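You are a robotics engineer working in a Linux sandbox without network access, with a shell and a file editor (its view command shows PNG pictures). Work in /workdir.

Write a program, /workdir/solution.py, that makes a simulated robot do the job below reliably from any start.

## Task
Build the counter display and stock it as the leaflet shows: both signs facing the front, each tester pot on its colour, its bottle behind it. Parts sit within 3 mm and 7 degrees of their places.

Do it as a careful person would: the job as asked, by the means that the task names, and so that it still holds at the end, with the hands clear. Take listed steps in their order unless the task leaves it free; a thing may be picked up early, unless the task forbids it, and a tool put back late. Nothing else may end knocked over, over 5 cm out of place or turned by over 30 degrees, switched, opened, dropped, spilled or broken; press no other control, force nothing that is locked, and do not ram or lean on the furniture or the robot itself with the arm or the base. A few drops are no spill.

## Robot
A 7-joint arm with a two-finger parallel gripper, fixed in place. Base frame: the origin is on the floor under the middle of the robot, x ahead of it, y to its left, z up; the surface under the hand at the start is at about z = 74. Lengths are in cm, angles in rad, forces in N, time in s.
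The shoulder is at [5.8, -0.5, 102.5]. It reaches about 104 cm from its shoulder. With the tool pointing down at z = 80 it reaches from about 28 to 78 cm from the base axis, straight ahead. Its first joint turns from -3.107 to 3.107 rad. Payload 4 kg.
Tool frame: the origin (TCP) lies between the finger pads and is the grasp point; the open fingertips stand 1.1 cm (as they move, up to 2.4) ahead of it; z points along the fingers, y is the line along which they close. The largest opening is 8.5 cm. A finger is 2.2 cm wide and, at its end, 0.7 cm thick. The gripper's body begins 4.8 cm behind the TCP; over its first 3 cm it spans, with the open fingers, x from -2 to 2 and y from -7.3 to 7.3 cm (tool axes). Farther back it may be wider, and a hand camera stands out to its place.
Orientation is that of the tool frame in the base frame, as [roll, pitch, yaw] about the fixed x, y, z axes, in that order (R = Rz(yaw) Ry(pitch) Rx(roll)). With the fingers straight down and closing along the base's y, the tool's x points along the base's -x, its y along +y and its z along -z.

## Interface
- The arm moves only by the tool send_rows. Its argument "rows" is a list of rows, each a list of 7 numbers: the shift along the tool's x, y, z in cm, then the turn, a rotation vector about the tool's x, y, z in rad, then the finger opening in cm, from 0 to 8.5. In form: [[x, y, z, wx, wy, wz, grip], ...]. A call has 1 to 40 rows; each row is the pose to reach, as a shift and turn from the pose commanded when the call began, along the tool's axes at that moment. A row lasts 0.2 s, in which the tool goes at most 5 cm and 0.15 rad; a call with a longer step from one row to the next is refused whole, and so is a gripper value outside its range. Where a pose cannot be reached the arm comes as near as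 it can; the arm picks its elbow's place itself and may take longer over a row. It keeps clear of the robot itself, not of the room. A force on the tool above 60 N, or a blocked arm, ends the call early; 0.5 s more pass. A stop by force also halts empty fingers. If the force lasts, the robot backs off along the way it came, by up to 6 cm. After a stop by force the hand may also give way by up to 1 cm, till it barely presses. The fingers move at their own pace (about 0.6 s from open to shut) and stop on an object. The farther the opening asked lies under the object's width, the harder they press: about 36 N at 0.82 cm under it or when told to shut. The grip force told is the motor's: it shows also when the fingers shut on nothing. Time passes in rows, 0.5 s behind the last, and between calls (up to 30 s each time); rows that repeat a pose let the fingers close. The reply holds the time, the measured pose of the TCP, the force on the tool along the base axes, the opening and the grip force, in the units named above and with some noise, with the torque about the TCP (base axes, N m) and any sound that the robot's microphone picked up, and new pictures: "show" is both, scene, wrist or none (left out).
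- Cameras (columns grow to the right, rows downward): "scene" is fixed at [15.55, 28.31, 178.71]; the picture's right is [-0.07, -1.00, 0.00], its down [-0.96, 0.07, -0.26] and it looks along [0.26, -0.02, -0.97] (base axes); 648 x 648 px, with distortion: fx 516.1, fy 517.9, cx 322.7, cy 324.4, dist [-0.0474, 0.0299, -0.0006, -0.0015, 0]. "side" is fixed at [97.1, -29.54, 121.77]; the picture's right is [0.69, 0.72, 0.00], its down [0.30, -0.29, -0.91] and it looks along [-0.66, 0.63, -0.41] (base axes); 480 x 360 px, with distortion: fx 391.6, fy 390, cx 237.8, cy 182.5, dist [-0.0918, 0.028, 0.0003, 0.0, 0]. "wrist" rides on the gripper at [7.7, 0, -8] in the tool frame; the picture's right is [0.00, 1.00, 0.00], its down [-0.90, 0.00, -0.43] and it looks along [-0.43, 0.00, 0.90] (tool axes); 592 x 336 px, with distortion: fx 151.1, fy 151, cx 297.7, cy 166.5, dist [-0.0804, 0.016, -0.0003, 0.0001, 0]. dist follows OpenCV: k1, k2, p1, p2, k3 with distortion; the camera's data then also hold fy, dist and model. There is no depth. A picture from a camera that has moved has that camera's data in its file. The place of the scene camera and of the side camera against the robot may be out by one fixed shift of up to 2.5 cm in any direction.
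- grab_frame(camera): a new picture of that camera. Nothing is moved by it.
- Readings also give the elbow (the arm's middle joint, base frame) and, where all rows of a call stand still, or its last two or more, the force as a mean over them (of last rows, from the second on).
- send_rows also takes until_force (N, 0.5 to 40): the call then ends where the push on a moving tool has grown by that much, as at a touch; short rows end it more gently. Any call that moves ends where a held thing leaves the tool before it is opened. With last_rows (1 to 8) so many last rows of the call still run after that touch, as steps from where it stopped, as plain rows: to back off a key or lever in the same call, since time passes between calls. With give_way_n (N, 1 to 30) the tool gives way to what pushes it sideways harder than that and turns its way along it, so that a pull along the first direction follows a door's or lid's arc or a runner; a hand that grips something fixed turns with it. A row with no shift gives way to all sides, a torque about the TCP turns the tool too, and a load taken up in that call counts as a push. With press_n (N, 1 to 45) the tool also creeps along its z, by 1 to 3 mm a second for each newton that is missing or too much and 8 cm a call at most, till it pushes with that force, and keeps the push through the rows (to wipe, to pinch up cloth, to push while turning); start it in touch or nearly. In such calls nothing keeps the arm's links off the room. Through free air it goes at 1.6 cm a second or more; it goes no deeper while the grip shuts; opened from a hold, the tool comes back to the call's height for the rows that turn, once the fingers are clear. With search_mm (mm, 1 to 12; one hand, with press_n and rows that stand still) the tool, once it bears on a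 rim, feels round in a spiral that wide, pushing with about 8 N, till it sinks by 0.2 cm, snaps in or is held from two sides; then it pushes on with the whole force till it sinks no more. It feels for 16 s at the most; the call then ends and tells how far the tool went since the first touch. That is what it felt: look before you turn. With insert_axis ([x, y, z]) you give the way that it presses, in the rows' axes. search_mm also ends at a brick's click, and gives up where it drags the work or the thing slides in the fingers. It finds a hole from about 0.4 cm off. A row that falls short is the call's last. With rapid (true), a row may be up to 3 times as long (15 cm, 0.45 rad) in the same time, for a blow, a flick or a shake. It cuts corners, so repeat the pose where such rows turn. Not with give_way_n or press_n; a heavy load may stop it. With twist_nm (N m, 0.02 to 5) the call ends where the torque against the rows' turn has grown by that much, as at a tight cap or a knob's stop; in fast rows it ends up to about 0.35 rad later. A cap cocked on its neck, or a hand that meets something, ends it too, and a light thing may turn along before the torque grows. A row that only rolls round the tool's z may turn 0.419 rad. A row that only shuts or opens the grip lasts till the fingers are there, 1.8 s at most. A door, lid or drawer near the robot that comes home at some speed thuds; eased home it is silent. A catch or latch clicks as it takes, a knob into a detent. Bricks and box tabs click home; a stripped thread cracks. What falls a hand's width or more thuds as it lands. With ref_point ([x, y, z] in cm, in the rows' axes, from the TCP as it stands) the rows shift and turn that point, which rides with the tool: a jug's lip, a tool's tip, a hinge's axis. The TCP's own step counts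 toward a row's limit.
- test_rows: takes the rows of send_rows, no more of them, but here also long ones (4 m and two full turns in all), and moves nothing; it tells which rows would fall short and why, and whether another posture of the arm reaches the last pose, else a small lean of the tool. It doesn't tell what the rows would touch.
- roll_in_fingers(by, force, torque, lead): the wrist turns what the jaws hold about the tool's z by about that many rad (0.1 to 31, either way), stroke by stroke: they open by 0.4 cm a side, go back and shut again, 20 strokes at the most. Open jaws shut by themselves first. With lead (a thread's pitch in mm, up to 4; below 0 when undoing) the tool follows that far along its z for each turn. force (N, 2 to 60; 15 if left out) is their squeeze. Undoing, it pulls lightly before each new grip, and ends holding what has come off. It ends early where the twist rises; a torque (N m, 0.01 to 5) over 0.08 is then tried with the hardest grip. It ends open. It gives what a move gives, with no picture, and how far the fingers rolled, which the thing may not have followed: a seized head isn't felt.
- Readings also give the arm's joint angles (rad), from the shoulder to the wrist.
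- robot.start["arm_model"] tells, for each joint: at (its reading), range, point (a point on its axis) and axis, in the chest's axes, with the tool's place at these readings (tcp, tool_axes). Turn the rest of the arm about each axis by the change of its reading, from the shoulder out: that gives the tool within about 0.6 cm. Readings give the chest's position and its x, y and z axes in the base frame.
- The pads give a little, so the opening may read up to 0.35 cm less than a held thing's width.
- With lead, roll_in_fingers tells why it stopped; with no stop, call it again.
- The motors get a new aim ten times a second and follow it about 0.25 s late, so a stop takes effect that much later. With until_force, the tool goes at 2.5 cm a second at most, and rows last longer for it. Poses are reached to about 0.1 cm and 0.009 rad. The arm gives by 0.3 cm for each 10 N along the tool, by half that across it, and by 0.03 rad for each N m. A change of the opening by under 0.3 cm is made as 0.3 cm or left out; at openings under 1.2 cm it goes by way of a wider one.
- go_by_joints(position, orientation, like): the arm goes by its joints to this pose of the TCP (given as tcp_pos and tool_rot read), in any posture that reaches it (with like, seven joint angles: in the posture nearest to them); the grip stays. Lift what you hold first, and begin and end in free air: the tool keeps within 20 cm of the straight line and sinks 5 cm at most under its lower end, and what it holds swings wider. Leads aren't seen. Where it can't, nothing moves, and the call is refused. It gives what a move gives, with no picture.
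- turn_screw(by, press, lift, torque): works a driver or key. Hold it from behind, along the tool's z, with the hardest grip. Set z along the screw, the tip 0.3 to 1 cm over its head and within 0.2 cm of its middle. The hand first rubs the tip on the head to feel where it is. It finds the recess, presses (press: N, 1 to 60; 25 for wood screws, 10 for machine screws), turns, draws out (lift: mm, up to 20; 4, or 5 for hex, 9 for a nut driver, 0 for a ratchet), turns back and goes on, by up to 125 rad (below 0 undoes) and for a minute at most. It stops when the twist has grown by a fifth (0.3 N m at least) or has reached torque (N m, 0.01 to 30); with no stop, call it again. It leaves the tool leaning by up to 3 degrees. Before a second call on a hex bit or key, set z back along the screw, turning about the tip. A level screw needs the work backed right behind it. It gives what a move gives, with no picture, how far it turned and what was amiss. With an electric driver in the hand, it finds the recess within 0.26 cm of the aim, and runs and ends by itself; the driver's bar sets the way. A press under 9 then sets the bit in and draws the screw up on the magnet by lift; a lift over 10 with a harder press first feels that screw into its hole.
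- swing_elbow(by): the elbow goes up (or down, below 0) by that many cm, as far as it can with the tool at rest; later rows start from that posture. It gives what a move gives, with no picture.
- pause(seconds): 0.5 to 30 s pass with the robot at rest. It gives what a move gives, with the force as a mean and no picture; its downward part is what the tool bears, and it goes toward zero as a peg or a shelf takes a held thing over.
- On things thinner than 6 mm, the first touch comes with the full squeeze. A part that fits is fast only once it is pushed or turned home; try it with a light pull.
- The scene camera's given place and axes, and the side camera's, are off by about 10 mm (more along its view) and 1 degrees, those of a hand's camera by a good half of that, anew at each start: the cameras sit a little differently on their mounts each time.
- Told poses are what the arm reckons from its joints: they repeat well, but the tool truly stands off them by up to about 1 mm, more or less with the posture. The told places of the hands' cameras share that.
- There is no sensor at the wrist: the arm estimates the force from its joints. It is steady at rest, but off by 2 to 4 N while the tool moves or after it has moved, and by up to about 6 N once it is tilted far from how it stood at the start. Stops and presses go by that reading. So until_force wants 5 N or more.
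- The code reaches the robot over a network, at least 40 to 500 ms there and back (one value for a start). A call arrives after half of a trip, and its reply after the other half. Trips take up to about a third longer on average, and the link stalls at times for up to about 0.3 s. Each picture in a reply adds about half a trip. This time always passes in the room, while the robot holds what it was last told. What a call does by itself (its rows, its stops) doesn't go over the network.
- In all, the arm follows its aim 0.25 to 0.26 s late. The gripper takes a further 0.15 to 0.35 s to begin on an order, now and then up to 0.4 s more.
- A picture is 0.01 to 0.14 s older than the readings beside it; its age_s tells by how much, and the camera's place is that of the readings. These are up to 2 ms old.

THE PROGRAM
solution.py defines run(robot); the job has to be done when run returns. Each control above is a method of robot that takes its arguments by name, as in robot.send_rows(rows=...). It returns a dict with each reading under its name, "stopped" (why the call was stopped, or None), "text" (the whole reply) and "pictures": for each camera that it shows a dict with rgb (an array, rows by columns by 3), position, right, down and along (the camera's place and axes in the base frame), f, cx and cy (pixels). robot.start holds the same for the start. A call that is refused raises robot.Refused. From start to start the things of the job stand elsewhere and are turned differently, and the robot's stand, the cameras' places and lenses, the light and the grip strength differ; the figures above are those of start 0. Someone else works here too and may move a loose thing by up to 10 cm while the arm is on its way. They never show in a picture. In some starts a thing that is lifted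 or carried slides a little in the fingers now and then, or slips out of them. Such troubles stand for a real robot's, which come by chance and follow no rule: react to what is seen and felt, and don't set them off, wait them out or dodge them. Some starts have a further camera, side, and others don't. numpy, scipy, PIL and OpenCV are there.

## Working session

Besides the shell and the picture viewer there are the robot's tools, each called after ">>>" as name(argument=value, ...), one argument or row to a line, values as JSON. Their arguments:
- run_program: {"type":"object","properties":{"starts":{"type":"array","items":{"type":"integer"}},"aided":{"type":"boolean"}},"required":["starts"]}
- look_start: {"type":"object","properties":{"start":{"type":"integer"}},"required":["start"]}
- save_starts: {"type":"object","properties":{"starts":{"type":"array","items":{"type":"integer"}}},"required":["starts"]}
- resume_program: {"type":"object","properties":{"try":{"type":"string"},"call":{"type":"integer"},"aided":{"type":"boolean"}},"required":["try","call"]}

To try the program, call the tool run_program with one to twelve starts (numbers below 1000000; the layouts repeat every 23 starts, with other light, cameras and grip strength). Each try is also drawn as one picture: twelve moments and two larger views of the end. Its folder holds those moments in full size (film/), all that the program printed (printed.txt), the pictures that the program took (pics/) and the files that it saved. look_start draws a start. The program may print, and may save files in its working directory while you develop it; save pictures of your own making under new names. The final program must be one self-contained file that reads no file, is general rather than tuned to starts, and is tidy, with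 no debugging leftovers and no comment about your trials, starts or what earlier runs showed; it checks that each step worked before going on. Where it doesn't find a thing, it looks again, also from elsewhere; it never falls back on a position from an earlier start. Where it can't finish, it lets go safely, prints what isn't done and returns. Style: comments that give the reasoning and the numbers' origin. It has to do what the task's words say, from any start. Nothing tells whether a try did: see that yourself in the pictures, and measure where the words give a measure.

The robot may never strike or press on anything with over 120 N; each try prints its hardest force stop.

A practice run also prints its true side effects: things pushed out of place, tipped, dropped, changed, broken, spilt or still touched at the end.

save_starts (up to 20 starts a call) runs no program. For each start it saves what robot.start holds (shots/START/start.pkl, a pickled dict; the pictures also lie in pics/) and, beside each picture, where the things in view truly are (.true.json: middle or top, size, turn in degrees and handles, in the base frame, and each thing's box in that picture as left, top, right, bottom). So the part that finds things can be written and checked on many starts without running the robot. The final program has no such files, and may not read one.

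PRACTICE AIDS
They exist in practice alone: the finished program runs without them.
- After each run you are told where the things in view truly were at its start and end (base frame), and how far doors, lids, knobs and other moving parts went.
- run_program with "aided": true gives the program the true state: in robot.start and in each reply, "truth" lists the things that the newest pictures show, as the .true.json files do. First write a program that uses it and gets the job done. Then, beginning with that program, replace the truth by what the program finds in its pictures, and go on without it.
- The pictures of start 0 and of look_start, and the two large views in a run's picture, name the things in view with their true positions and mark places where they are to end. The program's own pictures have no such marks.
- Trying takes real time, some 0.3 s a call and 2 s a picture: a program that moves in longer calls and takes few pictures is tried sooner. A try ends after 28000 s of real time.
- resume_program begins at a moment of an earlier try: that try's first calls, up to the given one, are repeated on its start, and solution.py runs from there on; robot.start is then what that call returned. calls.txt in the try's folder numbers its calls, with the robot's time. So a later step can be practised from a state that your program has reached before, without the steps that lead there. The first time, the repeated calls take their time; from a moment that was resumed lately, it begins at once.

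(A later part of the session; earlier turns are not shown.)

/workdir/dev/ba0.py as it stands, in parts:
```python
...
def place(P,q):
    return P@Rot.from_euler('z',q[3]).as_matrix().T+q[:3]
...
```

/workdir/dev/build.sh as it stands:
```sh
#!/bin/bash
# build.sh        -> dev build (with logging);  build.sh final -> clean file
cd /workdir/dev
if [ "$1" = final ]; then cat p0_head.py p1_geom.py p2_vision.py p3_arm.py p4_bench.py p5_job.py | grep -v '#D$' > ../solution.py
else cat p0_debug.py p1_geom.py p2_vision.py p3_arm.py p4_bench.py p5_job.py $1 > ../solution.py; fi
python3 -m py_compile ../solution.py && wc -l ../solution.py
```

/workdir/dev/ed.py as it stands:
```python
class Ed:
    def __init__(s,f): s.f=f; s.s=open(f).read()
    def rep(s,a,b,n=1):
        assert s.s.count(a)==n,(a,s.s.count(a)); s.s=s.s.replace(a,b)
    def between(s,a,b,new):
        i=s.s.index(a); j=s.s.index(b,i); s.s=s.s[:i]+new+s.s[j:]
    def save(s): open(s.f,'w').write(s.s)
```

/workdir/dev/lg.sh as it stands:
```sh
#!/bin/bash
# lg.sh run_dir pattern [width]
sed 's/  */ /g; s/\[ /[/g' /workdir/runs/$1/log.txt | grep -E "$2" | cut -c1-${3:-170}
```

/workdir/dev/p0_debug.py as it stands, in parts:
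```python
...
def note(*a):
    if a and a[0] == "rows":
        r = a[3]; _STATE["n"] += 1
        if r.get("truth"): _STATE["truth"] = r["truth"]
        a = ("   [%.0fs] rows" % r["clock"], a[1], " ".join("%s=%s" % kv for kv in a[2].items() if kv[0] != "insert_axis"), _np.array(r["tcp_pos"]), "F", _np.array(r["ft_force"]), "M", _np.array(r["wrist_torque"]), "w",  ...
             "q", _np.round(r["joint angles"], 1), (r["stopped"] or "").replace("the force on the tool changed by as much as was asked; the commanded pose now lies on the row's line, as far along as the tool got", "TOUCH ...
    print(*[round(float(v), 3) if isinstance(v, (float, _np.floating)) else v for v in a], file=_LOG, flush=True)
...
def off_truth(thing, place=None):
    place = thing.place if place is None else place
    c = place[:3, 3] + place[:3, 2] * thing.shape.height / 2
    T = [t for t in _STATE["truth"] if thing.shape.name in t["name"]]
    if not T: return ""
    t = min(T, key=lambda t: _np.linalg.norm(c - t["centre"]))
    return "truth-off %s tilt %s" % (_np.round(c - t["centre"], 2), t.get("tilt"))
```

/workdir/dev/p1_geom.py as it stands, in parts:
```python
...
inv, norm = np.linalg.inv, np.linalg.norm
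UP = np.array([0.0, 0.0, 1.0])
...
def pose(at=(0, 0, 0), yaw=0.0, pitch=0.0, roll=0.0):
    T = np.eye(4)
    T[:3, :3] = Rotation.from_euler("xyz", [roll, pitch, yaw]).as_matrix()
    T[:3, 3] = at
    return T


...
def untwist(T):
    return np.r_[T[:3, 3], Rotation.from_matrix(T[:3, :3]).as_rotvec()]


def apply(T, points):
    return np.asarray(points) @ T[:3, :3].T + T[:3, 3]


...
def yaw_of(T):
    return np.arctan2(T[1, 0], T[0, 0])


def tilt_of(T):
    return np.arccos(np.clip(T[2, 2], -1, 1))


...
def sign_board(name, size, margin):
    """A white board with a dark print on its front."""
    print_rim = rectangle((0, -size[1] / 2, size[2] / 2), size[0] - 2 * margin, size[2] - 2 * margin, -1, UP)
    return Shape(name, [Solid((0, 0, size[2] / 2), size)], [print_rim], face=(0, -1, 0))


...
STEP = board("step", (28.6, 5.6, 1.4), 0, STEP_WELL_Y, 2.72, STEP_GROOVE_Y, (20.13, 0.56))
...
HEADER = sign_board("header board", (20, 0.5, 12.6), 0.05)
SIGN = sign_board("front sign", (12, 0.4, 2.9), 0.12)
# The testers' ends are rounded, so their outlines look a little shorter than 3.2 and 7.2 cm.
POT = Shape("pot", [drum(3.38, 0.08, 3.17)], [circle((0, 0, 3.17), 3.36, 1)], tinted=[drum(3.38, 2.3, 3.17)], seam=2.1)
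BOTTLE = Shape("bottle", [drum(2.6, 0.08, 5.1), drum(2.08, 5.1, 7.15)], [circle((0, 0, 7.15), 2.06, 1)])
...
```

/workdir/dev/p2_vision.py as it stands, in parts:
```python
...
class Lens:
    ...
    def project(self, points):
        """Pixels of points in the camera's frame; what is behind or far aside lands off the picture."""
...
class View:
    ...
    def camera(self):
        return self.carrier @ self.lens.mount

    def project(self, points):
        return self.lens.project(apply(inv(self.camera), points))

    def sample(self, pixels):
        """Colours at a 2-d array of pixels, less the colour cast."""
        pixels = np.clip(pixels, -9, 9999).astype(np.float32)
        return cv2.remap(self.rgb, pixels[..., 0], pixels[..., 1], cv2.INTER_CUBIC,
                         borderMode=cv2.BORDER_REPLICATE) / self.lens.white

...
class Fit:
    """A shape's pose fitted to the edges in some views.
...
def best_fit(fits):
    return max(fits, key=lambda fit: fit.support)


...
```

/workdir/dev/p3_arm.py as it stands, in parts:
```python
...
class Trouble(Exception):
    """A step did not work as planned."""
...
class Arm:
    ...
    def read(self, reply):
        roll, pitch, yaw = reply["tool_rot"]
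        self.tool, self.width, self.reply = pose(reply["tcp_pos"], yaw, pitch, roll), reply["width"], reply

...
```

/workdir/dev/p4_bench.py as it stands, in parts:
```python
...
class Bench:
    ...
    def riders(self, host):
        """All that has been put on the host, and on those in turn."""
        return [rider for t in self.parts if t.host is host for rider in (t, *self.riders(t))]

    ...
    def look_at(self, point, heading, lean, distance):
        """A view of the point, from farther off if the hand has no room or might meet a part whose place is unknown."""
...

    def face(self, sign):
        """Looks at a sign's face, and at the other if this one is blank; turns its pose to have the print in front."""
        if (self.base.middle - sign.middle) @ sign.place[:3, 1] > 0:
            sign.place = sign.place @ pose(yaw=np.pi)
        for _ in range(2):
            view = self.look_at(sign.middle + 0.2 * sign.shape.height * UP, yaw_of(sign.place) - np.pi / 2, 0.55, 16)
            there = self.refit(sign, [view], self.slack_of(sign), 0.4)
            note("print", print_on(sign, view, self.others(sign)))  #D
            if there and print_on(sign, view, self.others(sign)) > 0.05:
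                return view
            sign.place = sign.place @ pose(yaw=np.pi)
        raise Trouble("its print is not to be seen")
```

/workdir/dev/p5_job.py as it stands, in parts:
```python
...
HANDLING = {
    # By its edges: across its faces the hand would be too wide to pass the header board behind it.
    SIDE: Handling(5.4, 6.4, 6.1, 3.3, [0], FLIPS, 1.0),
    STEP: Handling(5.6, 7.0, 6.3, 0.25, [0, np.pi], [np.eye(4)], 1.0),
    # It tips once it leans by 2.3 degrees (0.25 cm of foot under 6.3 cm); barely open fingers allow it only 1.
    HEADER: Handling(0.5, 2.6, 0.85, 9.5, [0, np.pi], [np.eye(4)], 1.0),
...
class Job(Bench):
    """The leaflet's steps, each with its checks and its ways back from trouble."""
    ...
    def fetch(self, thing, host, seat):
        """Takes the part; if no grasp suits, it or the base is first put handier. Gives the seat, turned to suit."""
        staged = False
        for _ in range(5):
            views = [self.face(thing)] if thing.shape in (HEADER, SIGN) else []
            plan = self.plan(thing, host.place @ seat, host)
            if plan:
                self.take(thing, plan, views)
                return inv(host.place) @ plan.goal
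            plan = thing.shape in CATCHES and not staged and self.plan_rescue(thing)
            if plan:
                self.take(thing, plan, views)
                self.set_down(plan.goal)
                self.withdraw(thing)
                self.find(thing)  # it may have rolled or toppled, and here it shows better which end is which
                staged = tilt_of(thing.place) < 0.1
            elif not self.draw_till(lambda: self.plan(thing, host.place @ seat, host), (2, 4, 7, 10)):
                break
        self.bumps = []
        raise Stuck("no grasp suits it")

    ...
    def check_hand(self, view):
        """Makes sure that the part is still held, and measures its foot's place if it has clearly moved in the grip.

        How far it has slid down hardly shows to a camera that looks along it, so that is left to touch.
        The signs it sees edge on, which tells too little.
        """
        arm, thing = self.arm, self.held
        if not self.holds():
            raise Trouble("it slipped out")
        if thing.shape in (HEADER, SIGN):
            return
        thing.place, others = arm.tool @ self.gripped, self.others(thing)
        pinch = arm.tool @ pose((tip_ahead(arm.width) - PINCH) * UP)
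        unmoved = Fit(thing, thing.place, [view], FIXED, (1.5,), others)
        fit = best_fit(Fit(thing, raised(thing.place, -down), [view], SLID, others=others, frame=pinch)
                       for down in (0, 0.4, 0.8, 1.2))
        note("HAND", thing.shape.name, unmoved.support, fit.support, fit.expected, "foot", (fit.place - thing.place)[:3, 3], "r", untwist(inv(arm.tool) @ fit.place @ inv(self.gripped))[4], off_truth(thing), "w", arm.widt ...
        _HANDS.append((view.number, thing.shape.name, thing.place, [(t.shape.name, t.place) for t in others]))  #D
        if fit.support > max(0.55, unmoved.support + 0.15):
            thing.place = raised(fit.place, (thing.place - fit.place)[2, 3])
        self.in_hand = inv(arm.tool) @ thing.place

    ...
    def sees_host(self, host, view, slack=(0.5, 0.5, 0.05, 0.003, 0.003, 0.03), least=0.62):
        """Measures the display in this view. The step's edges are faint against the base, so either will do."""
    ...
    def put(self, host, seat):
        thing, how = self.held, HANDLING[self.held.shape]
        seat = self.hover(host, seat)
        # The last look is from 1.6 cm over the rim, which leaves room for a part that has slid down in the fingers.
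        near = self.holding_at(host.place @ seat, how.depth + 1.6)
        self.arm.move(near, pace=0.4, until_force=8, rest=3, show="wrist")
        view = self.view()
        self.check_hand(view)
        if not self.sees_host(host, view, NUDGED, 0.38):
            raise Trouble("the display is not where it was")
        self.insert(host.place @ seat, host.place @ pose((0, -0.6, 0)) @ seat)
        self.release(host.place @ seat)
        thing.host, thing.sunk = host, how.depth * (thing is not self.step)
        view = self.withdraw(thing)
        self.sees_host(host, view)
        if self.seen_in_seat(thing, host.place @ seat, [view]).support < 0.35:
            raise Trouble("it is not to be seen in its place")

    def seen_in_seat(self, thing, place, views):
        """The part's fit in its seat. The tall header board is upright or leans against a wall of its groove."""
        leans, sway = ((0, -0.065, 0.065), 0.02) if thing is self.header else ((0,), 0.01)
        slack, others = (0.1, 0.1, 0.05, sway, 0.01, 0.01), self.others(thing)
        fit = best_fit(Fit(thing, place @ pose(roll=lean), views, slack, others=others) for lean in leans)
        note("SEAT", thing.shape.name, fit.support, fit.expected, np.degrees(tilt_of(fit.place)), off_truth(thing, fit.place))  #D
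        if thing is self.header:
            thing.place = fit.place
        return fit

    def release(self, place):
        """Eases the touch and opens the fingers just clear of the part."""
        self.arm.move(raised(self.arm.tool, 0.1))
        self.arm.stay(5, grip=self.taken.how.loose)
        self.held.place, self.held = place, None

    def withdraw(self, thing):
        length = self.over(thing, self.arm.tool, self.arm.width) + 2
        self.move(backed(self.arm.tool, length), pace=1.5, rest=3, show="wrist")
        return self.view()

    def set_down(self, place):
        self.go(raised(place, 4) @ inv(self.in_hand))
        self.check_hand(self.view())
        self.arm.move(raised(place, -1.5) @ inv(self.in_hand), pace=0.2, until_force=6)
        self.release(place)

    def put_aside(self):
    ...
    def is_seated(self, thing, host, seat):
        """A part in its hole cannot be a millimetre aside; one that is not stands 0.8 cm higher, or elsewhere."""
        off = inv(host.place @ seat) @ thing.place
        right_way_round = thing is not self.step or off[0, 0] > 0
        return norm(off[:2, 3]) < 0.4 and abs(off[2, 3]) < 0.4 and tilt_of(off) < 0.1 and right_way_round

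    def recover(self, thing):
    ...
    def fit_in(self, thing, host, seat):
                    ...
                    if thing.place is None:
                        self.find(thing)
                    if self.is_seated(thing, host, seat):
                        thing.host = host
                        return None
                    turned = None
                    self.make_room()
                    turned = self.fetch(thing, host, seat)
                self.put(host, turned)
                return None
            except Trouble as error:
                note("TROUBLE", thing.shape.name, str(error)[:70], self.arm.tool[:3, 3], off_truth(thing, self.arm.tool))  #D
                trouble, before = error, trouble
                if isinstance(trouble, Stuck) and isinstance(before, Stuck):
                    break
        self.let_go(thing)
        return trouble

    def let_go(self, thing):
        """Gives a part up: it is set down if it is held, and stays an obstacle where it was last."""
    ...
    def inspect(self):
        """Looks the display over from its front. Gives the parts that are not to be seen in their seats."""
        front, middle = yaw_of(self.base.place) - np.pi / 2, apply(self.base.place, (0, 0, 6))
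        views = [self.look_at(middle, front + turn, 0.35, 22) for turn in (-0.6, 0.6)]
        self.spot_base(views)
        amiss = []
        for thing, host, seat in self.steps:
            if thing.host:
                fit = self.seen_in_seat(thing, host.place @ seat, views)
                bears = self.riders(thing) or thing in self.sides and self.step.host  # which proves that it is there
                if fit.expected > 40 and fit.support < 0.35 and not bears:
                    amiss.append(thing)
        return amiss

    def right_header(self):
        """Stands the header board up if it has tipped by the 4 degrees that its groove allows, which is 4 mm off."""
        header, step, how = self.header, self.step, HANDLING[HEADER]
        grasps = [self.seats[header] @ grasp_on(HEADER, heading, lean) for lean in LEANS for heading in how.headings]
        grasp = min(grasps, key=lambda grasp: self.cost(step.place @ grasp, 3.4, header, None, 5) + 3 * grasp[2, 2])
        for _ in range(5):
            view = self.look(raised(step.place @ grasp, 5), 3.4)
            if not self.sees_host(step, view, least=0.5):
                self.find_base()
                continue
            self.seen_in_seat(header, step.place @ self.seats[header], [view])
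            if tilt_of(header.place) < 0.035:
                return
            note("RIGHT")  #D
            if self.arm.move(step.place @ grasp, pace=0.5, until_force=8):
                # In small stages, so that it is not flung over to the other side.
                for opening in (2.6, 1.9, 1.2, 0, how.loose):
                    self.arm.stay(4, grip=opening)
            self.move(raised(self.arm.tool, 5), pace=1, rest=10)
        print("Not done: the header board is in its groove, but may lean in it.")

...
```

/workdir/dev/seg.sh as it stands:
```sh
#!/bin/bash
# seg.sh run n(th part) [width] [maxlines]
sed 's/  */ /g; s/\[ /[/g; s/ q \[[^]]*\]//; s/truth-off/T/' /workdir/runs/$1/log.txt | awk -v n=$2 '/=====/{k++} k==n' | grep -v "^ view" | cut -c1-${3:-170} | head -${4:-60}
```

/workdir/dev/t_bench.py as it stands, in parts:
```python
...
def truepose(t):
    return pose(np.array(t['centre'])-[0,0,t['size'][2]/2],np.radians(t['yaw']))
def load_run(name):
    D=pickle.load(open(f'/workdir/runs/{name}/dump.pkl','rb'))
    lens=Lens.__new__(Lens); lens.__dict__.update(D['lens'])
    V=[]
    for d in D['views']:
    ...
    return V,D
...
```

```bash
cd /workdir/dev; python3 - <<'E'
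from ed import Ed
e=Ed('p4_bench.py')
e.rep('''    def face(self, sign):
''','''    def look_at_face(self, sign):
        heading = np.arctan2(*-sign.place[1::-1, 1])
        return self.look_at(sign.middle + 0.2 * sign.shape.height * UP, heading, 0.55, 16)

    def face(self, sign):
''')
e.rep('''            view = self.look_at(sign.middle + 0.2 * sign.shape.height * UP, yaw_of(sign.place) - np.pi / 2, 0.55, 16)
''','''            view = self.look_at_face(sign)
''')
e.save()
e=Ed('p5_job.py')
e.between('''        view = self.withdraw(thing)
        self.sees_host(host, view)
        if self.seen''','''    def release(self''','''        view = self.withdraw(thing)
        self.sees_host(host, view)
        if thing.shape in SIGNS:  # edge on, it would not show whether both ends are down
            view = self.look_at_face(thing)
        if self.check_seat(thing, host.place @ seat, [view]).support < 0.35:
            raise Trouble("it is not to be seen in its place")

    def check_seat(self, thing, place, views):
        """The part's fit in its seat. A long part that rests with one end on the rim is noted as still to be put in."""
        shape, others = thing.shape, self.others(thing)
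        # The tall header board is upright or leans against a wall of its groove.
        leans, sway = ((0, -0.065, 0.065), 0.02) if shape is HEADER else ((0,), 0.01)

        def fit_at(place, *slack):
            return best_fit(Fit(thing, place @ pose(roll=lean), views, slack, others=others) for lean in leans)

        fit = fit_at(place, 0.1, 0.1, 0.05, sway, 0.01, 0.01)
        note("SEAT", shape.name, fit.support, fit.expected, np.degrees(tilt_of(fit.place)), off_truth(thing, fit.place))  #D
        if shape in (STEP, *SIGNS) and not self.riders(thing):
            # It has then turned about the pads, which shifts its foot toward the high end.
            lift = HANDLING[shape].depth / 2
            turns = (-lift / shape.half[0], lift / shape.half[0])
            askew = best_fit(fit_at(place @ pose((-turn * shape.height, 0, lift), pitch=turn),
                                    0.4, 0.1, 0.05, sway, 0.005, 0.01) for turn in turns)
            note("ASKEW?", askew.support, untwist(inv(place) @ askew.place), off_truth(thing, askew.place))  #D
            if askew.support > max(fit.support + 0.1, 0.55):
                fit, thing.host = askew, None
        if shape is HEADER or not thing.host:
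            thing.place = fit.place
        return fit

''')
e.rep('''        right_way_round = thing is not self.step or off[0, 0] > 0
        return norm(off[:2, 3]) < 0.4 and abs(off[2, 3]) < 0.4 and tilt_of(off) < 0.1 and right_way_round
''','''        high_end = abs(off[2, 3]) + abs(off[2, 0]) * thing.shape.half[0]
        right_way_round = thing is not self.step or off[0, 0] > 0
        return norm(off[:2, 3]) < 0.4 and high_end < 0.5 and tilt_of(off) < 0.1 and right_way_round
''')
e.rep('''                self.put(host, turned)
                return None
''','''                self.put(host, turned)
                if thing.host:
                    return None
                trouble = None
''')
e.rep('''        self.let_go(thing)
        return trouble
''','''        self.let_go(thing)
        return trouble or "it stays on the rim with one end"
''')
e.rep("fit = self.seen_in_seat(thing, host.place @ seat, views)","fit = self.check_seat(thing, host.place @ seat, views)")
e.rep("self.seen_in_seat(header, step.place @ self.seats[header], [view])","self.check_seat(header, step.place @ self.seats[header], [view])")
e.rep("views = [self.face(thing)] if thing.shape in (HEADER, SIGN) else []","views = [self.face(thing)] if thing.shape in SIGNS else []")
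e.rep("        if thing.shape in (HEADER, SIGN):\n            return","        if thing.shape in SIGNS:\n            return")
e.save()
e=Ed('p1_geom.py')
e.rep('''SIGN = sign_board("front sign", (12, 0.4, 2.9), 0.12)
''','''SIGN = sign_board("front sign", (12, 0.4, 2.9), 0.12)
SIGNS = (HEADER, SIGN)
''')
e.save()
E
cat > x_askew.py <<'E'

# ---- practice hook: skip the testers; misjudge the long parts along their length at the first go
_init, _insert = Job.__init__, Job.insert
def _init2(self, robot):
    _init(self, robot)
    self.steps = [s for s in self.steps if s[0] not in self.pots + self.bottles]
    self.parts = [s[0] for s in self.steps]
    self.parts.sort(key=lambda t: t is not self.step)
    self.rng = np.random.default_rng(int(abs(robot.start["pictures"]["scene"]["position"][0]) * 1000))
    self.wrong = {t: self.rng.choice([-1, 1]) * self.rng.uniform(0.25, 0.5) for t in (self.step, self.header, self.sign)}
    self.bad = {}
_grip = Job.grip
def _grip2(self, thing, plan):
    _grip(self, thing, plan)
    if thing in self.wrong:
        d = self.wrong.pop(thing); note("FORCED OFF", thing.shape.name, d)
        self.gripped = self.in_hand = self.in_hand @ pose((d, 0, 0))
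_lower = Job.lower
def _lower2(self, place, start):
    h = _lower(self, place, start)
    note("   low", h, self.robot.grab_frame(camera="wrist") and [(t["centre"], t["tilt"]) for t in self.robot.grab_frame(camera="wrist")["truth"] if self.held.shape.name in t["name"]], "seat", apply(place, self.held.shape.half[2] * UP)) if self.held not in self.sides else 0
    return h
Job.__init__, Job.grip, Job.lower = _init2, _grip2, _lower2
E
./build.sh x_askew.py
```

```text
1762 ../solution.py
```

>>> run_program(
  starts=[0,1,2],
  aided=true,
)

```text
start 0: the program ran to its end; ended at 463 s after 160 calls; force stops 0; side effects: none; picture: runs/023_start0/film.png
truly, at the start (base frame, cm): display base middle [46.8, 34.7, 74.9], turned -133.0 degrees; display side middle [19.8, 57.3, 77.8], turned -45.0 degrees; display side middle [14.5, 52.0, 77.8], turned -45.0 degrees; display step middle [28.6, 54.1, 75.1], turned 45.0 degrees; header board middle [18.9, 63.8, 80.9], turned 45.0 degrees; front sign middle [27.9, 65.4, 76.0], turned 45.0 degrees; tester pot middle [58.5, 16.3, 76.0], turned -48.0 degrees; tester bottle middle [73.1, 18.6, 78.0], turned -48.0 degrees; tester pot middle [72.4, 28.7, 76.0], turned -48.0 degrees; tester bottle middle [59.2, 6.2, 78.0], turned -48.0 degrees; tester pot middle [53.8, 10.9, 76.0], turned 131.0 degrees; tester bottle middle [77.8, 24.9, 78.0], turned 129.0 degrees; tester pot middle [63.1, 20.5, 76.0], turned -48.0 degrees; tester bottle middle [63.8, 10.4, 78.0], turned -48.0 degrees; tester pot middle [67.7, 24.6, 76.0], turned -48.0 degrees; tester bottle middle [68.4, 14.5, 78.0], turned -48.0 degrees
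truly, at the end (base frame, cm): display base middle [47.6, 33.9, 74.9], turned -135.0 degrees; display side middle [59.6, 39.9, 78.0], turned -135.0 degrees; display side middle [41.6, 21.8, 78.0], turned -135.0 degrees; display step middle [50.6, 30.9, 81.0], turned -135.0 degrees; header board middle [51.8, 29.5, 87.0], turned -135.0 degrees; front sign middle [43.1, 38.3, 76.4], turned -135.0 degrees; tester pot middle [58.5, 16.3, 76.0], turned -48.0 degrees; tester bottle middle [73.1, 18.6, 78.0], turned -48.0 degrees; tester pot middle [72.4, 28.7, 76.0], turned -48.0 degrees; tester bottle middle [59.2, 6.2, 78.0], turned -48.0 degrees; tester pot middle [53.8, 10.9, 76.0], turned 131.0 degrees; tester bottle middle [77.8, 24.9, 78.0], turned 129.0 degrees; tester pot middle [63.1, 20.5, 76.0], turned -48.0 degrees; tester bottle middle [63.8, 10.4, 78.0], turned -48.0 degrees; tester pot middle [67.7, 24.6, 76.0], turned -48.0 degrees; tester bottle middle [68.4, 14.5, 78.0], turned -48.0 degrees
VERDICT ok

start 1: the program ran to its end; ended at 643 s after 219 calls; force stops 0; side effects: none; picture: runs/023_start1/film.png
truly, at the start (base frame, cm): display base middle [48.4, 37.6, 74.9], turned -146.0 degrees; display side middle [19.8, 64.3, 77.8], turned -45.0 degrees; display side middle [14.5, 59.0, 77.8], turned -45.0 degrees; display step middle [28.7, 61.2, 75.1], turned 45.0 degrees; header board middle [18.9, 70.9, 80.9], turned 45.0 degrees; front sign middle [27.9, 72.5, 76.0], turned 45.0 degrees; tester pot middle [57.8, 23.2, 76.0], turned -47.0 degrees; tester bottle middle [72.4, 25.8, 78.0], turned -47.0 degrees; tester pot middle [71.5, 35.8, 76.0], turned -47.0 degrees; tester bottle middle [58.7, 13.2, 78.0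], turned -47.0 degrees; tester pot middle [53.3, 19.0, 76.0], turned -47.0 degrees; tester bottle middle [76.9, 30.0, 78.0], turned -47.0 degrees; tester pot middle [62.4, 27.4, 76.0], turned -47.0 degrees; tester bottle middle [63.3, 17.4, 78.0], turned -47.0 degrees; tester pot middle [67.0, 31.6, 76.0], turned -47.0 degrees; tester bottle middle [67.8, 21.6, 78.0], turned -47.0 degrees
truly, at the end (base frame, cm): display base middle [48.8, 37.0, 74.9], turned -148.0 degrees; display side middle [61.9, 40.3, 78.0], turned -147.0 degrees; display side middle [40.3, 26.5, 78.0], turned -147.0 degrees; display step middle [51.1, 33.4, 81.0], turned -147.0 degrees; header board middle [52.1, 32.0, 87.0], turned -147.0 degrees; front sign middle [45.4, 42.3, 76.4], turned -148.0 degrees; tester pot middle [57.8, 23.2, 76.0], turned -47.0 degrees; tester bottle middle [72.4, 25.8, 78.0], turned -47.0 degrees; tester pot middle [71.5, 35.8, 76.0], turned -47.0 degrees; tester bottle middle [58.7, 13.2, 78.0], turned -47.0 degrees; tester pot middle [53.3, 19.0, 76.0], turned -47.0 degrees; tester bottle middle [76.9, 30.0, 78.0], turned -47.0 degrees; tester pot middle [62.4, 27.4, 76.0], turned -47.0 degrees; tester bottle middle [63.3, 17.4, 78.0], turned -47.0 degrees; tester pot middle [67.0, 31.6, 76.0], turned -47.0 degrees; tester bottle middle [67.8, 21.6, 78.0], turned -47.0 degrees
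VERDICT ok

start 2: the program ran to its end; ended at 412 s after 137 calls; force stops 0; side effects: none; picture: runs/023_start2/film.png
truly, at the start (base frame, cm): display base middle [49.7, 29.8, 74.9], turned -45.0 degrees; display side middle [26.9, 50.2, 77.8], turned -45.0 degrees; display side middle [21.6, 44.9, 77.8], turned -45.0 degrees; display step middle [35.7, 47.0, 75.1], turned 45.0 degrees; header board middle [26.0, 56.8, 80.9], turned 45.0 degrees; front sign middle [35.0, 58.3, 76.0], turned 45.0 degrees; tester pot middle [66.1, 9.1, 76.0], turned -46.0 degrees; tester bottle middle [80.6, 11.9, 78.0], turned -46.0 degrees; tester pot middle [79.6, 21.9, 76.0], turned -46.0 degrees; tester bottle middle [67.1, -1.0, 78.0], turned -46.0 degrees; tester pot middle [61.6, 4.8, 76.0], turned -46.0 degrees; tester bottle middle [86.2, 17.2, 78.0], turned 164.0 degrees; tester pot middle [70.6, 13.4, 76.0], turned -46.0 degrees; tester bottle middle [71.6, 3.3, 78.0], turned -46.0 degrees; tester pot middle [75.1, 17.7, 76.0], turned -46.0 degrees; tester bottle middle [76.1, 7.6, 78.0], turned -46.0 degrees
truly, at the end (base frame, cm): display base middle [49.6, 29.6, 74.9], turned -46.0 degrees; display side middle [43.8, 41.8, 78.0], turned -46.0 degrees; display side middle [61.6, 23.4, 78.0], turned -46.0 degrees; display step middle [52.7, 32.6, 81.0], turned -46.0 degrees; header board middle [54.1, 33.8, 87.0], turned -46.0 degrees; front sign middle [45.2, 25.2, 76.4], turned -46.0 degrees; tester pot middle [66.1, 9.1, 76.0], turned -46.0 degrees; tester bottle middle [80.6, 11.9, 78.0], turned -46.0 degrees; tester pot middle [79.6, 21.9, 76.0], turned -46.0 degrees; tester bottle middle [67.1, -1.0, 78.0], turned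 -46.0 degrees; tester pot middle [61.6, 4.8, 76.0], turned -46.0 degrees; tester bottle middle [86.2, 17.2, 78.0], turned 164.0 degrees; tester pot middle [70.6, 13.4, 76.0], turned -46.0 degrees; tester bottle middle [71.6, 3.3, 78.0], turned -46.0 degrees; tester pot middle [75.1, 17.7, 76.0], turned -46.0 degrees; tester bottle middle [76.1, 7.6, 78.0], turned -46.0 degrees
VERDICT ok
```

```bash
cd /workdir/dev; for s in 0 1 2; do echo "--- $s"; ./lg.sh 023_start$s "=====|FORCED|TROUBLE|DOWN|FELT|SEARCHED|SETTLE|ASKEW|RIGHT|HOST| low " 120 | awk '/=====/{k++} k>2 && !/SEAT/' | sed "s/truth-off/T/; s/ //3g" | cut -c1-95 | head -50; done
```

```text
--- 0
===== step
FORCED OFF step-0.309
 low 0.679[([50.2,31.1,81.0],0)]seat[50.16931.12880.933]
DOWN 0.679
 low 1.648[([49.8,31.6,82.0],0)]seat[49.74231.54980.933]
 low 0.011[([50.2,31.1,81.0],0)]seat[50.16931.12881.581]
FELT 0.648 0.011
ASKEW? 0.638 [-0.206-0.0770.4420.0010.0290.005]T[0.130.20.38]tilt0
===== header board
FORCED OFF headerboard-0.351
 low 1.403[([51.2,29.6,87.9],1)]seat[51.41829.83486.939]
DOWN 1.403
 low 1.46[([50.9,30.1,88.0],0)]seat[50.99130.25686.94]
 low 0.952[([51.2,29.6,88.0],0)]seat[51.41829.83487.399]
FELT 0.46 0.952
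SEARCHED 0.511 [0.5460.016]
TROUBLE header boarditdidnotgoin[51.4229.893.74]T[-0.89-0.90.26]tilt3
 low 1.154[([51.1,29.6,87.7],2)]seat[51.37729.85586.928]
DOWN 1.154
 low 1.64[([50.8,30.1,88.2],1)]seat[50.9530.27686.929]
 low 0.542[([51.1,29.6,87.7],2)]seat[51.37729.85587.568]
FELT 0.64 0.542
SEARCHED 0.3 [0.2980.051]
TROUBLE header boarditdidnotgoin[51.5629.9393.7]T[-0.82-0.870.21]tilt3
SETTLE
 low -0.287[([51.3,29.7,87.1],1)]seat[51.3429.83686.944]
DOWN -0.287
ASKEW? 0.574 [-0.1350.150.4360.057-0.041-0.029]T[0.20.460.38]tilt0
===== front sign
FORCED OFF frontsign0.468
 low 0.781[([43.0,39.0,77.2],0)]seat[42.57638.58176.414]
DOWN 0.781
 low 0.831[([42.5,39.4,77.3],0)]seat[42.14939.00276.415]
 low 0.779[([43.0,38.9,77.2],0)]seat[42.57638.58176.445]
FELT 0.031 0.779
SEARCHED -0.155 [0.4290.544]
ASKEW? 0.442 [-0.066-0.0720.3620.0020.068-0.003]T[-0.020.060.36]tilt0
ASKEW? 0.5 [0.4160.1050.488-0.015-0.0450.009]T[-0.140.070.44]tilt4
ASKEW? 0.897 [-0.113-0.1380.3890.0040.0660.007]T[-0.050.150.36]tilt0
ASKEW? 0.765 [-0.224-0.0660.481-0.0670.0510.003]T[-0.04-0.020.42]tilt4
RIGHT
ASKEW? 0.954 [-0.474-0.0030.488-0.0.050.002]T[0.160.190.46]tilt0
--- 1
===== step
FORCED OFF step0.277
 low 0.021[([50.8,34.2,81.0],0)]seat[50.75134.11780.93]
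DOWN 0.021
ASKEW? 0.568 [-0.189-0.0850.4660.0020.0290.001]T[0.070.140.41]tilt0
===== header board
FORCED OFF headerboard0.467
 low 1.295[([52.3,32.9,87.9],1)]seat[51.76632.64386.951]
DOWN 1.295
 low 1.411[([51.8,33.5,88.0],0)]seat[51.43533.14386.952]
 low 0.894[([52.3,32.9,87.9],1)]seat[51.76632.64387.362]
FELT 0.411 0.894
SEARCHED 0.439 [-0.2570.069]
TROUBLE header boarditdidnotgoin[52.4232.9893.53]T[-0.76-0.47-0.22]tilt3
 low 0.934[([52.4,33.0,87.6],3)]seat[51.82632.64886.942]
DOWN 0.934
 low 1.654[([52.0,33.4,88.3],2)]seat[51.49233.14686.943]
 low 0.269[([52.5,33.0,87.6],3)]seat[51.82632.64887.596]
FELT 0.654 0.269
SEARCHED 0.202 [-0.181-0.002]
ASKEW? 0.94 [-0.990.0890.4850.0030.052-0.006]T[0.05-0.07-0.07]tilt3
 low 0.607[([52.2,32.9,87.6],3)]seat[51.83532.62886.949]
DOWN 0.607
 low 1.044[([51.5,33.2,88.0],1)]seat[51.50433.12886.95]
 low 0.514[([52.1,32.8,87.6],3)]seat[51.83532.62886.993]
FELT 0.044 0.514
SEARCHED 0.436 [-0.1350.036]
TROUBLE header boarditdidnotgoin[52.1532.8393.09]T[-0.79-0.49-0.64]tilt3
SETTLE
 low 1.115[([52.7,33.2,88.4],2)]seat[51.83932.66186.967]
DOWN 1.115
 low 0.727[([52.3,33.6,88.0],0)]seat[51.50433.15986.968]
 low 0.475[([52.7,33.1,87.8],2)]seat[51.83932.66186.967]
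FELT 0 0.475
SEARCHED 0.174 [-0.099-0.004]
ASKEW? 0.914 [-1.3680.0820.466-0.0060.051-0.003]T[0.06-0.03-0.07]tilt3
 low -0.008[([51.9,32.6,87.0],0)]seat[51.8432.62286.97]
DOWN -0.008
ASKEW? 0.442 [0.346-0.1340.469-0.035-0.0480.004]T[-0.02-0.070.43]tilt0
===== front sign
FORCED OFF frontsign0.425
 low 0.73[([45.3,43.1,77.2],1)]seat[44.82642.87576.394]
DOWN 0.73
 low 0.838[([44.8,43.6,77.3],0)]seat[44.49343.37476.395]
 low 0.664[([45.3,43.1,77.1],1)]seat[44.82642.87576.432]
FELT 0.038 0.664
SEARCHED 0.117 [-0.3680.634]
ASKEW? 0.402 [-0.467-0.0280.4090.0010.0650.005]T[-0.780.41-0.]tilt7
TROUBLE front signitisnottobeseeninitsplace[43.9343.8485.75]T[-1.560.517.71]tilt7
HOST MOVED
--- 2
===== step
FORCED OFF step0.395
 low 0.065[([52.8,32.8,81.0],0)]seat[52.77432.73380.909]
DOWN 0.065
ASKEW? 0.662 [0.194-0.0420.4630.003-0.028-0.005]T[0.09-0.230.41]tilt0
===== header board
FORCED OFF headerboard-0.254
 low -0.069[([54.1,34.0,87.0],0)]seat[54.06334.01986.944]
DOWN -0.069
ASKEW? 0.529 [0.432-0.0990.4840.025-0.050.006]T[0.09-0.010.42]tilt4
===== front sign
FORCED OFF frontsign0.392
 low 0.803[([45.0,25.6,77.2],1)]seat[45.27225.27276.389]
DOWN 0.803
 low 0.854[([44.6,25.2,77.3],0)]seat[44.84624.84976.39]
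 low 0.781[([45.0,25.6,77.2],0)]seat[45.27225.27276.443]
FELT 0.054 0.781
SEARCHED 0.243 [-0.363-0.288]
TROUBLE front signitdidnotgoin[44.5925.6479.09]T[-0.050.050.84]tilt5
 low 0.344[([44.9,25.5,76.9],4)]seat[45.11325.21276.397]
DOWN 0.344
 low 1.041[([44.5,25.1,77.6],3)]seat[44.68224.79476.398]
 low 0.103[([44.9,25.6,76.8],4)]seat[45.11325.21276.638]
FELT 0.241 0.103
ASKEW? 0.909 [-0.4650.0090.413-0.0010.068-0.003]T[-0.06-0.110.01]tilt5
 low -0.073[([45.2,25.2,76.4],0)]seat[45.10425.24876.392]
DOWN -0.073
ASKEW? 0.432 [-0.092-0.1310.3540.0040.0660.002]T[-0.18-0.080.33]tilt0
ASKEW? 0.481 [-0.276-0.1520.477-0.0390.044-0.012]T[0.320.390.4]tilt4
ASKEW? 0.896 [-0.145-0.0710.3950.0020.0660.009]T[-0.170.040.37]tilt0
ASKEW? 0.866 [-0.229-0.0080.4780.0630.05-0.001]T[0.02-0.030.41]tilt4
RIGHT
ASKEW? 0.828 [-0.4590.020.4850.0070.05-0.]T[-0.150.140.43]tilt0
```

```bash
cd /workdir/dev; ./seg.sh 023_start1 5 175 200 | sed -n '/FELT/,$p' | grep -v "^ go" | head -42
```

```text
FELT 0.038 0.664
 [520s] rows 10 press_n=10 search_mm=4 [46.34 43.04 79.17] F [0. -1. 10.3] M [0.27 0.16 -0.27] w 0.4 ff 27.7 the tool went since the first touch: [0.54, -0.44, -0.49]
SEARCHED 0.117 [-0.368 0.634]
 [522s] rows 5 [46.33 43.05 79.17] F [0.4 -1.3 8.1] M [0.28 0.17 -0.25] w 0.4 ff 27.0 
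 [524s] rows 5 [46.32 43.06 79.16] F [1.7 -1.6 1.4] M [0.16 0.28 -0.25] w 0.79 ff 0.0 
 [526s] rows 8 [46.37 42.83 82.05] F [0.9 -0.1 0.4] M [0.02 0.13 -0.21] w 0.79 ff 0.1 
fit base sup 0.425 122 d [0.018 0.336 0.01 -0. -0. -0.012] T [-0.21 0.14 -0.05] tilt 0
 [531s] rows 21 [43.93 43.84 85.75] F [1.8 2. -0.5] M [-0.06 0.28 -0.22] w 0.0 ff 25.4 
SEAT front sign 0.303 82 0.217 T [-1.03 0.1 -0.38] tilt 7
ASKEW? 0.402 [-0.467 -0.028 0.409 0.001 0.065 0.005] T [-0.78 0.41 -0. ] tilt 7
TROUBLE front sign it is not to be seen in its place [43.93 43.84 85.75] T [-1.56 0.51 7.71] tilt 7
 [533s] rows 10 [43.88 43.83 93.79] F [1. 2.8 0.2] M [-0.35 0.1 -0.48] w 0.0 ff 24.9 
 [536s] rows 12 [44.25 42.78 88.21] F [1. 1.9 0.8] M [-0.12 0.1 -0.08] w 0.0 ff 24.7 
 [541s] rows 21 [44.93 43.46 88.23] F [0.2 -0.4 0.4] M [0.1 -0.06 -0.17] w 0.0 ff 25.2 
 [545s] rows 14 [39.48 42.42 87.03] F [1.8 1.4 0.3] M [-0.07 0.38 -0.14] w 0.0 ff 25.0 
 [549s] rows 17 [45.65 40.94 90.87] F [0. 1. 0.1] M [-0.12 0.24 -0.17] w 0.0 ff 25.3 
stock 1 []
spot front sign [(1.28, 0.86, 5, 232)] T [0.09 -0.12 0.05] tilt 7
 [556s] rows 12 [53.24 31.21 97.95] F [-0.6 -1.4 2.1] M [0.06 -0.14 -0.02] w 0.0 ff 25.0 
fit front sign sup 0.0 0 d [0. -0. 0. -0. 0. -0.] T [0.09 -0.12 0.05] tilt 7
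print 0.0
 [562s] rows 28 [45.8 42.58 89.61] F [2.4 0.5 0. ] M [0.18 0.42 -0.52] w 0.0 ff 25.5 
 [565s] rows 9 [45.05 43.68 86.2 ] F [1.7 1.9 -1.2] M [-0.17 0.36 -0.13] w 0.0 ff 24.9 
fit front sign sup 0.888 89 d [0.025 -0.079 -0.003 -0.012 0.009 0.007] T [0.03 -0.09 0.04] tilt 7
print 0.135
plan front sign 1.597 lean 0.0 wind -0.291 -0.256
 [569s] rows 19 [45.74 42.6 84.54] F [0.9 0.4 0.1] M [0.1 0.3 -0.05] w 2.21 ff 0.0 
fit front sign sup 0.937 53 d [-0.001 -0.051 -0.029 -0.037 0.015 0. ] T [0.01 -0.1 0.01] tilt 7
 [571s] rows 4 [45.8 42.41 82.29] F [1.1 0.9 0.2] M [-0.2 0.3 -0.16] w 2.21 ff 0.1 
 [573s] rows 10 until_force=8 [45.77 42.43 79.1 ] F [0.6 2.5 0.5] M [-0.26 0.17 -0.1 ] w 2.21 ff 0.1 
bite 0.893 0.927
fit front sign sup 0.905 54 d [0.018 -0.125 0.002 -0.047 -0.002 -0.007] T [-0.03 -0.06 0.01] tilt 7
fit front sign sup 0.945 182 d [-0.009 -0.056 -0.027 -0.02 -0.015 0. ] T [-0.02 -0.02 -0.01] tilt 7
 [576s] rows 6 [45.74 42.47 79.13] F [0.6 4. 0.5] M [-0.15 0.33 -0.15] w 0.4 ff 27.0 
closed 0.4 27.0
 [577s] rows 6 [45.72 42.35 81.7 ] F [0.5 0.8 0.4] M [-0.1 0.09 -0.32] w 0.4 ff 27.3 
 [579s] rows 6 [44.88 42.9 82.99] F [0.3 2.3 -0.9] M [-0.35 0.2 -0.19] w 0.4 ff 27.1 
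fit base sup 0.228 113 d [-0.008 0.01 0.007 -0. 0. -0.023] T [-0.47 0.63 -0.06] tilt 0
HOST MOVED
 [585s] rows 24 [47.57 37.82 99.42] F [-0.6 0.7 1.4] M [-0.12 -0.08 -0.05] w 0.4 ff 26.5 
base? 0.965 214 T [-0.09 0.02 -0.06] tilt 0
 [590s] rows 21 [45.41 42.28 83.1 ] F [0.6 1.4 -0.3] M [-0.11 0.06 -0.04] w 0.4 ff 27.3 
```

```bash
cd /workdir/dev; cat > t_hold.py <<'E'
from t_seat import *
V,D=load_run('022_start105')
L=open('/workdir/runs/022_start105/log.txt').read().split('\n'); k=max(i for i,l in enumerate(L) if l.startswith('===== front'))
idx=[int(l.split()[1]) for l in L[k:] if l.startswith('   view')]; print(idx)
T=[t for t in V[idx[0]].truth if 'sign' in t['name']][0]; print(T)
P=truepose(T); ims=[]
for i,z in ((idx[1],1.05),(idx[2],1.05)):
    xs=np.arange(-24,24,0.04); ys=np.arange(-7,7,0.04)
    g=apply(pose(P[:3,3],yaw_of(P)),np.stack([*np.meshgrid(xs,ys),np.full((len(ys),len(xs)),z)],-1))
    im=V[i].sample(V[i].project(g)).clip(0,255).astype(np.uint8)[...,::-1].copy()
    for y in range(-6,7): cv2.line(im,(0,int((y+7)/.04)),(12,int((y+7)/.04)),(0,0,255))
    ims.append(im)
    for x in (-11.5,11.5,-19,19):
        row=im[:,int((x+24)/.04)].mean(1); 
        if i==idx[1]: print(x,np.round(row[150:201:2]).astype(int))
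xs=np.arange(-6.5,6.5,0.0108333); zs=np.arange(3.2,-0.3,-0.011)
X,Z=np.meshgrid(xs,zs); v=V[idx[0]]
if (v.camera[:3,3]-P[:3,3])@P[:3,1]>0: P=P@pose(yaw=np.pi)
g=apply(P,np.stack([X,0*X-0.2,Z],-1)); ims.append(v.sample(v.project(g)).clip(0,255).astype(np.uint8)[:,:1200,::-1])
cv2.imwrite('/tmp/a.png',np.vstack(ims))
E
python3 t_hold.py
```

```text
[81, 82, 83, 84, 85, 86, 87, 88, 89, 90]
{'name': 'front sign', 'centre': [20.9, 72.5, 76.0], 'size': [12.0, 0.4, 2.9], 'yaw': 45.0, 'tilt': 0, 'foot_top_z': [74.6, 77.5]}
-11.5 [122 122 123 123 125 127 120  62  40  52  58  58  57  57  58  58  56  52  53  78 121 128 124 123 122 121]
11.5 [116 116 114 113 113 111 111 112 112 109 108 106 104 105 106 105 104 103 103 101 101 102 100 102 107 110]
-19 [112 110 108 111 126 124 124 125 124 124 126 125 125 122 124 125 126 125 125 124 124 123 122 120  99  98]
19 [150 150 150 151 152 153 154 154 153 152 152 152 153 153 154 154 153 153 153 154 154 154 154 154 154 154]
```

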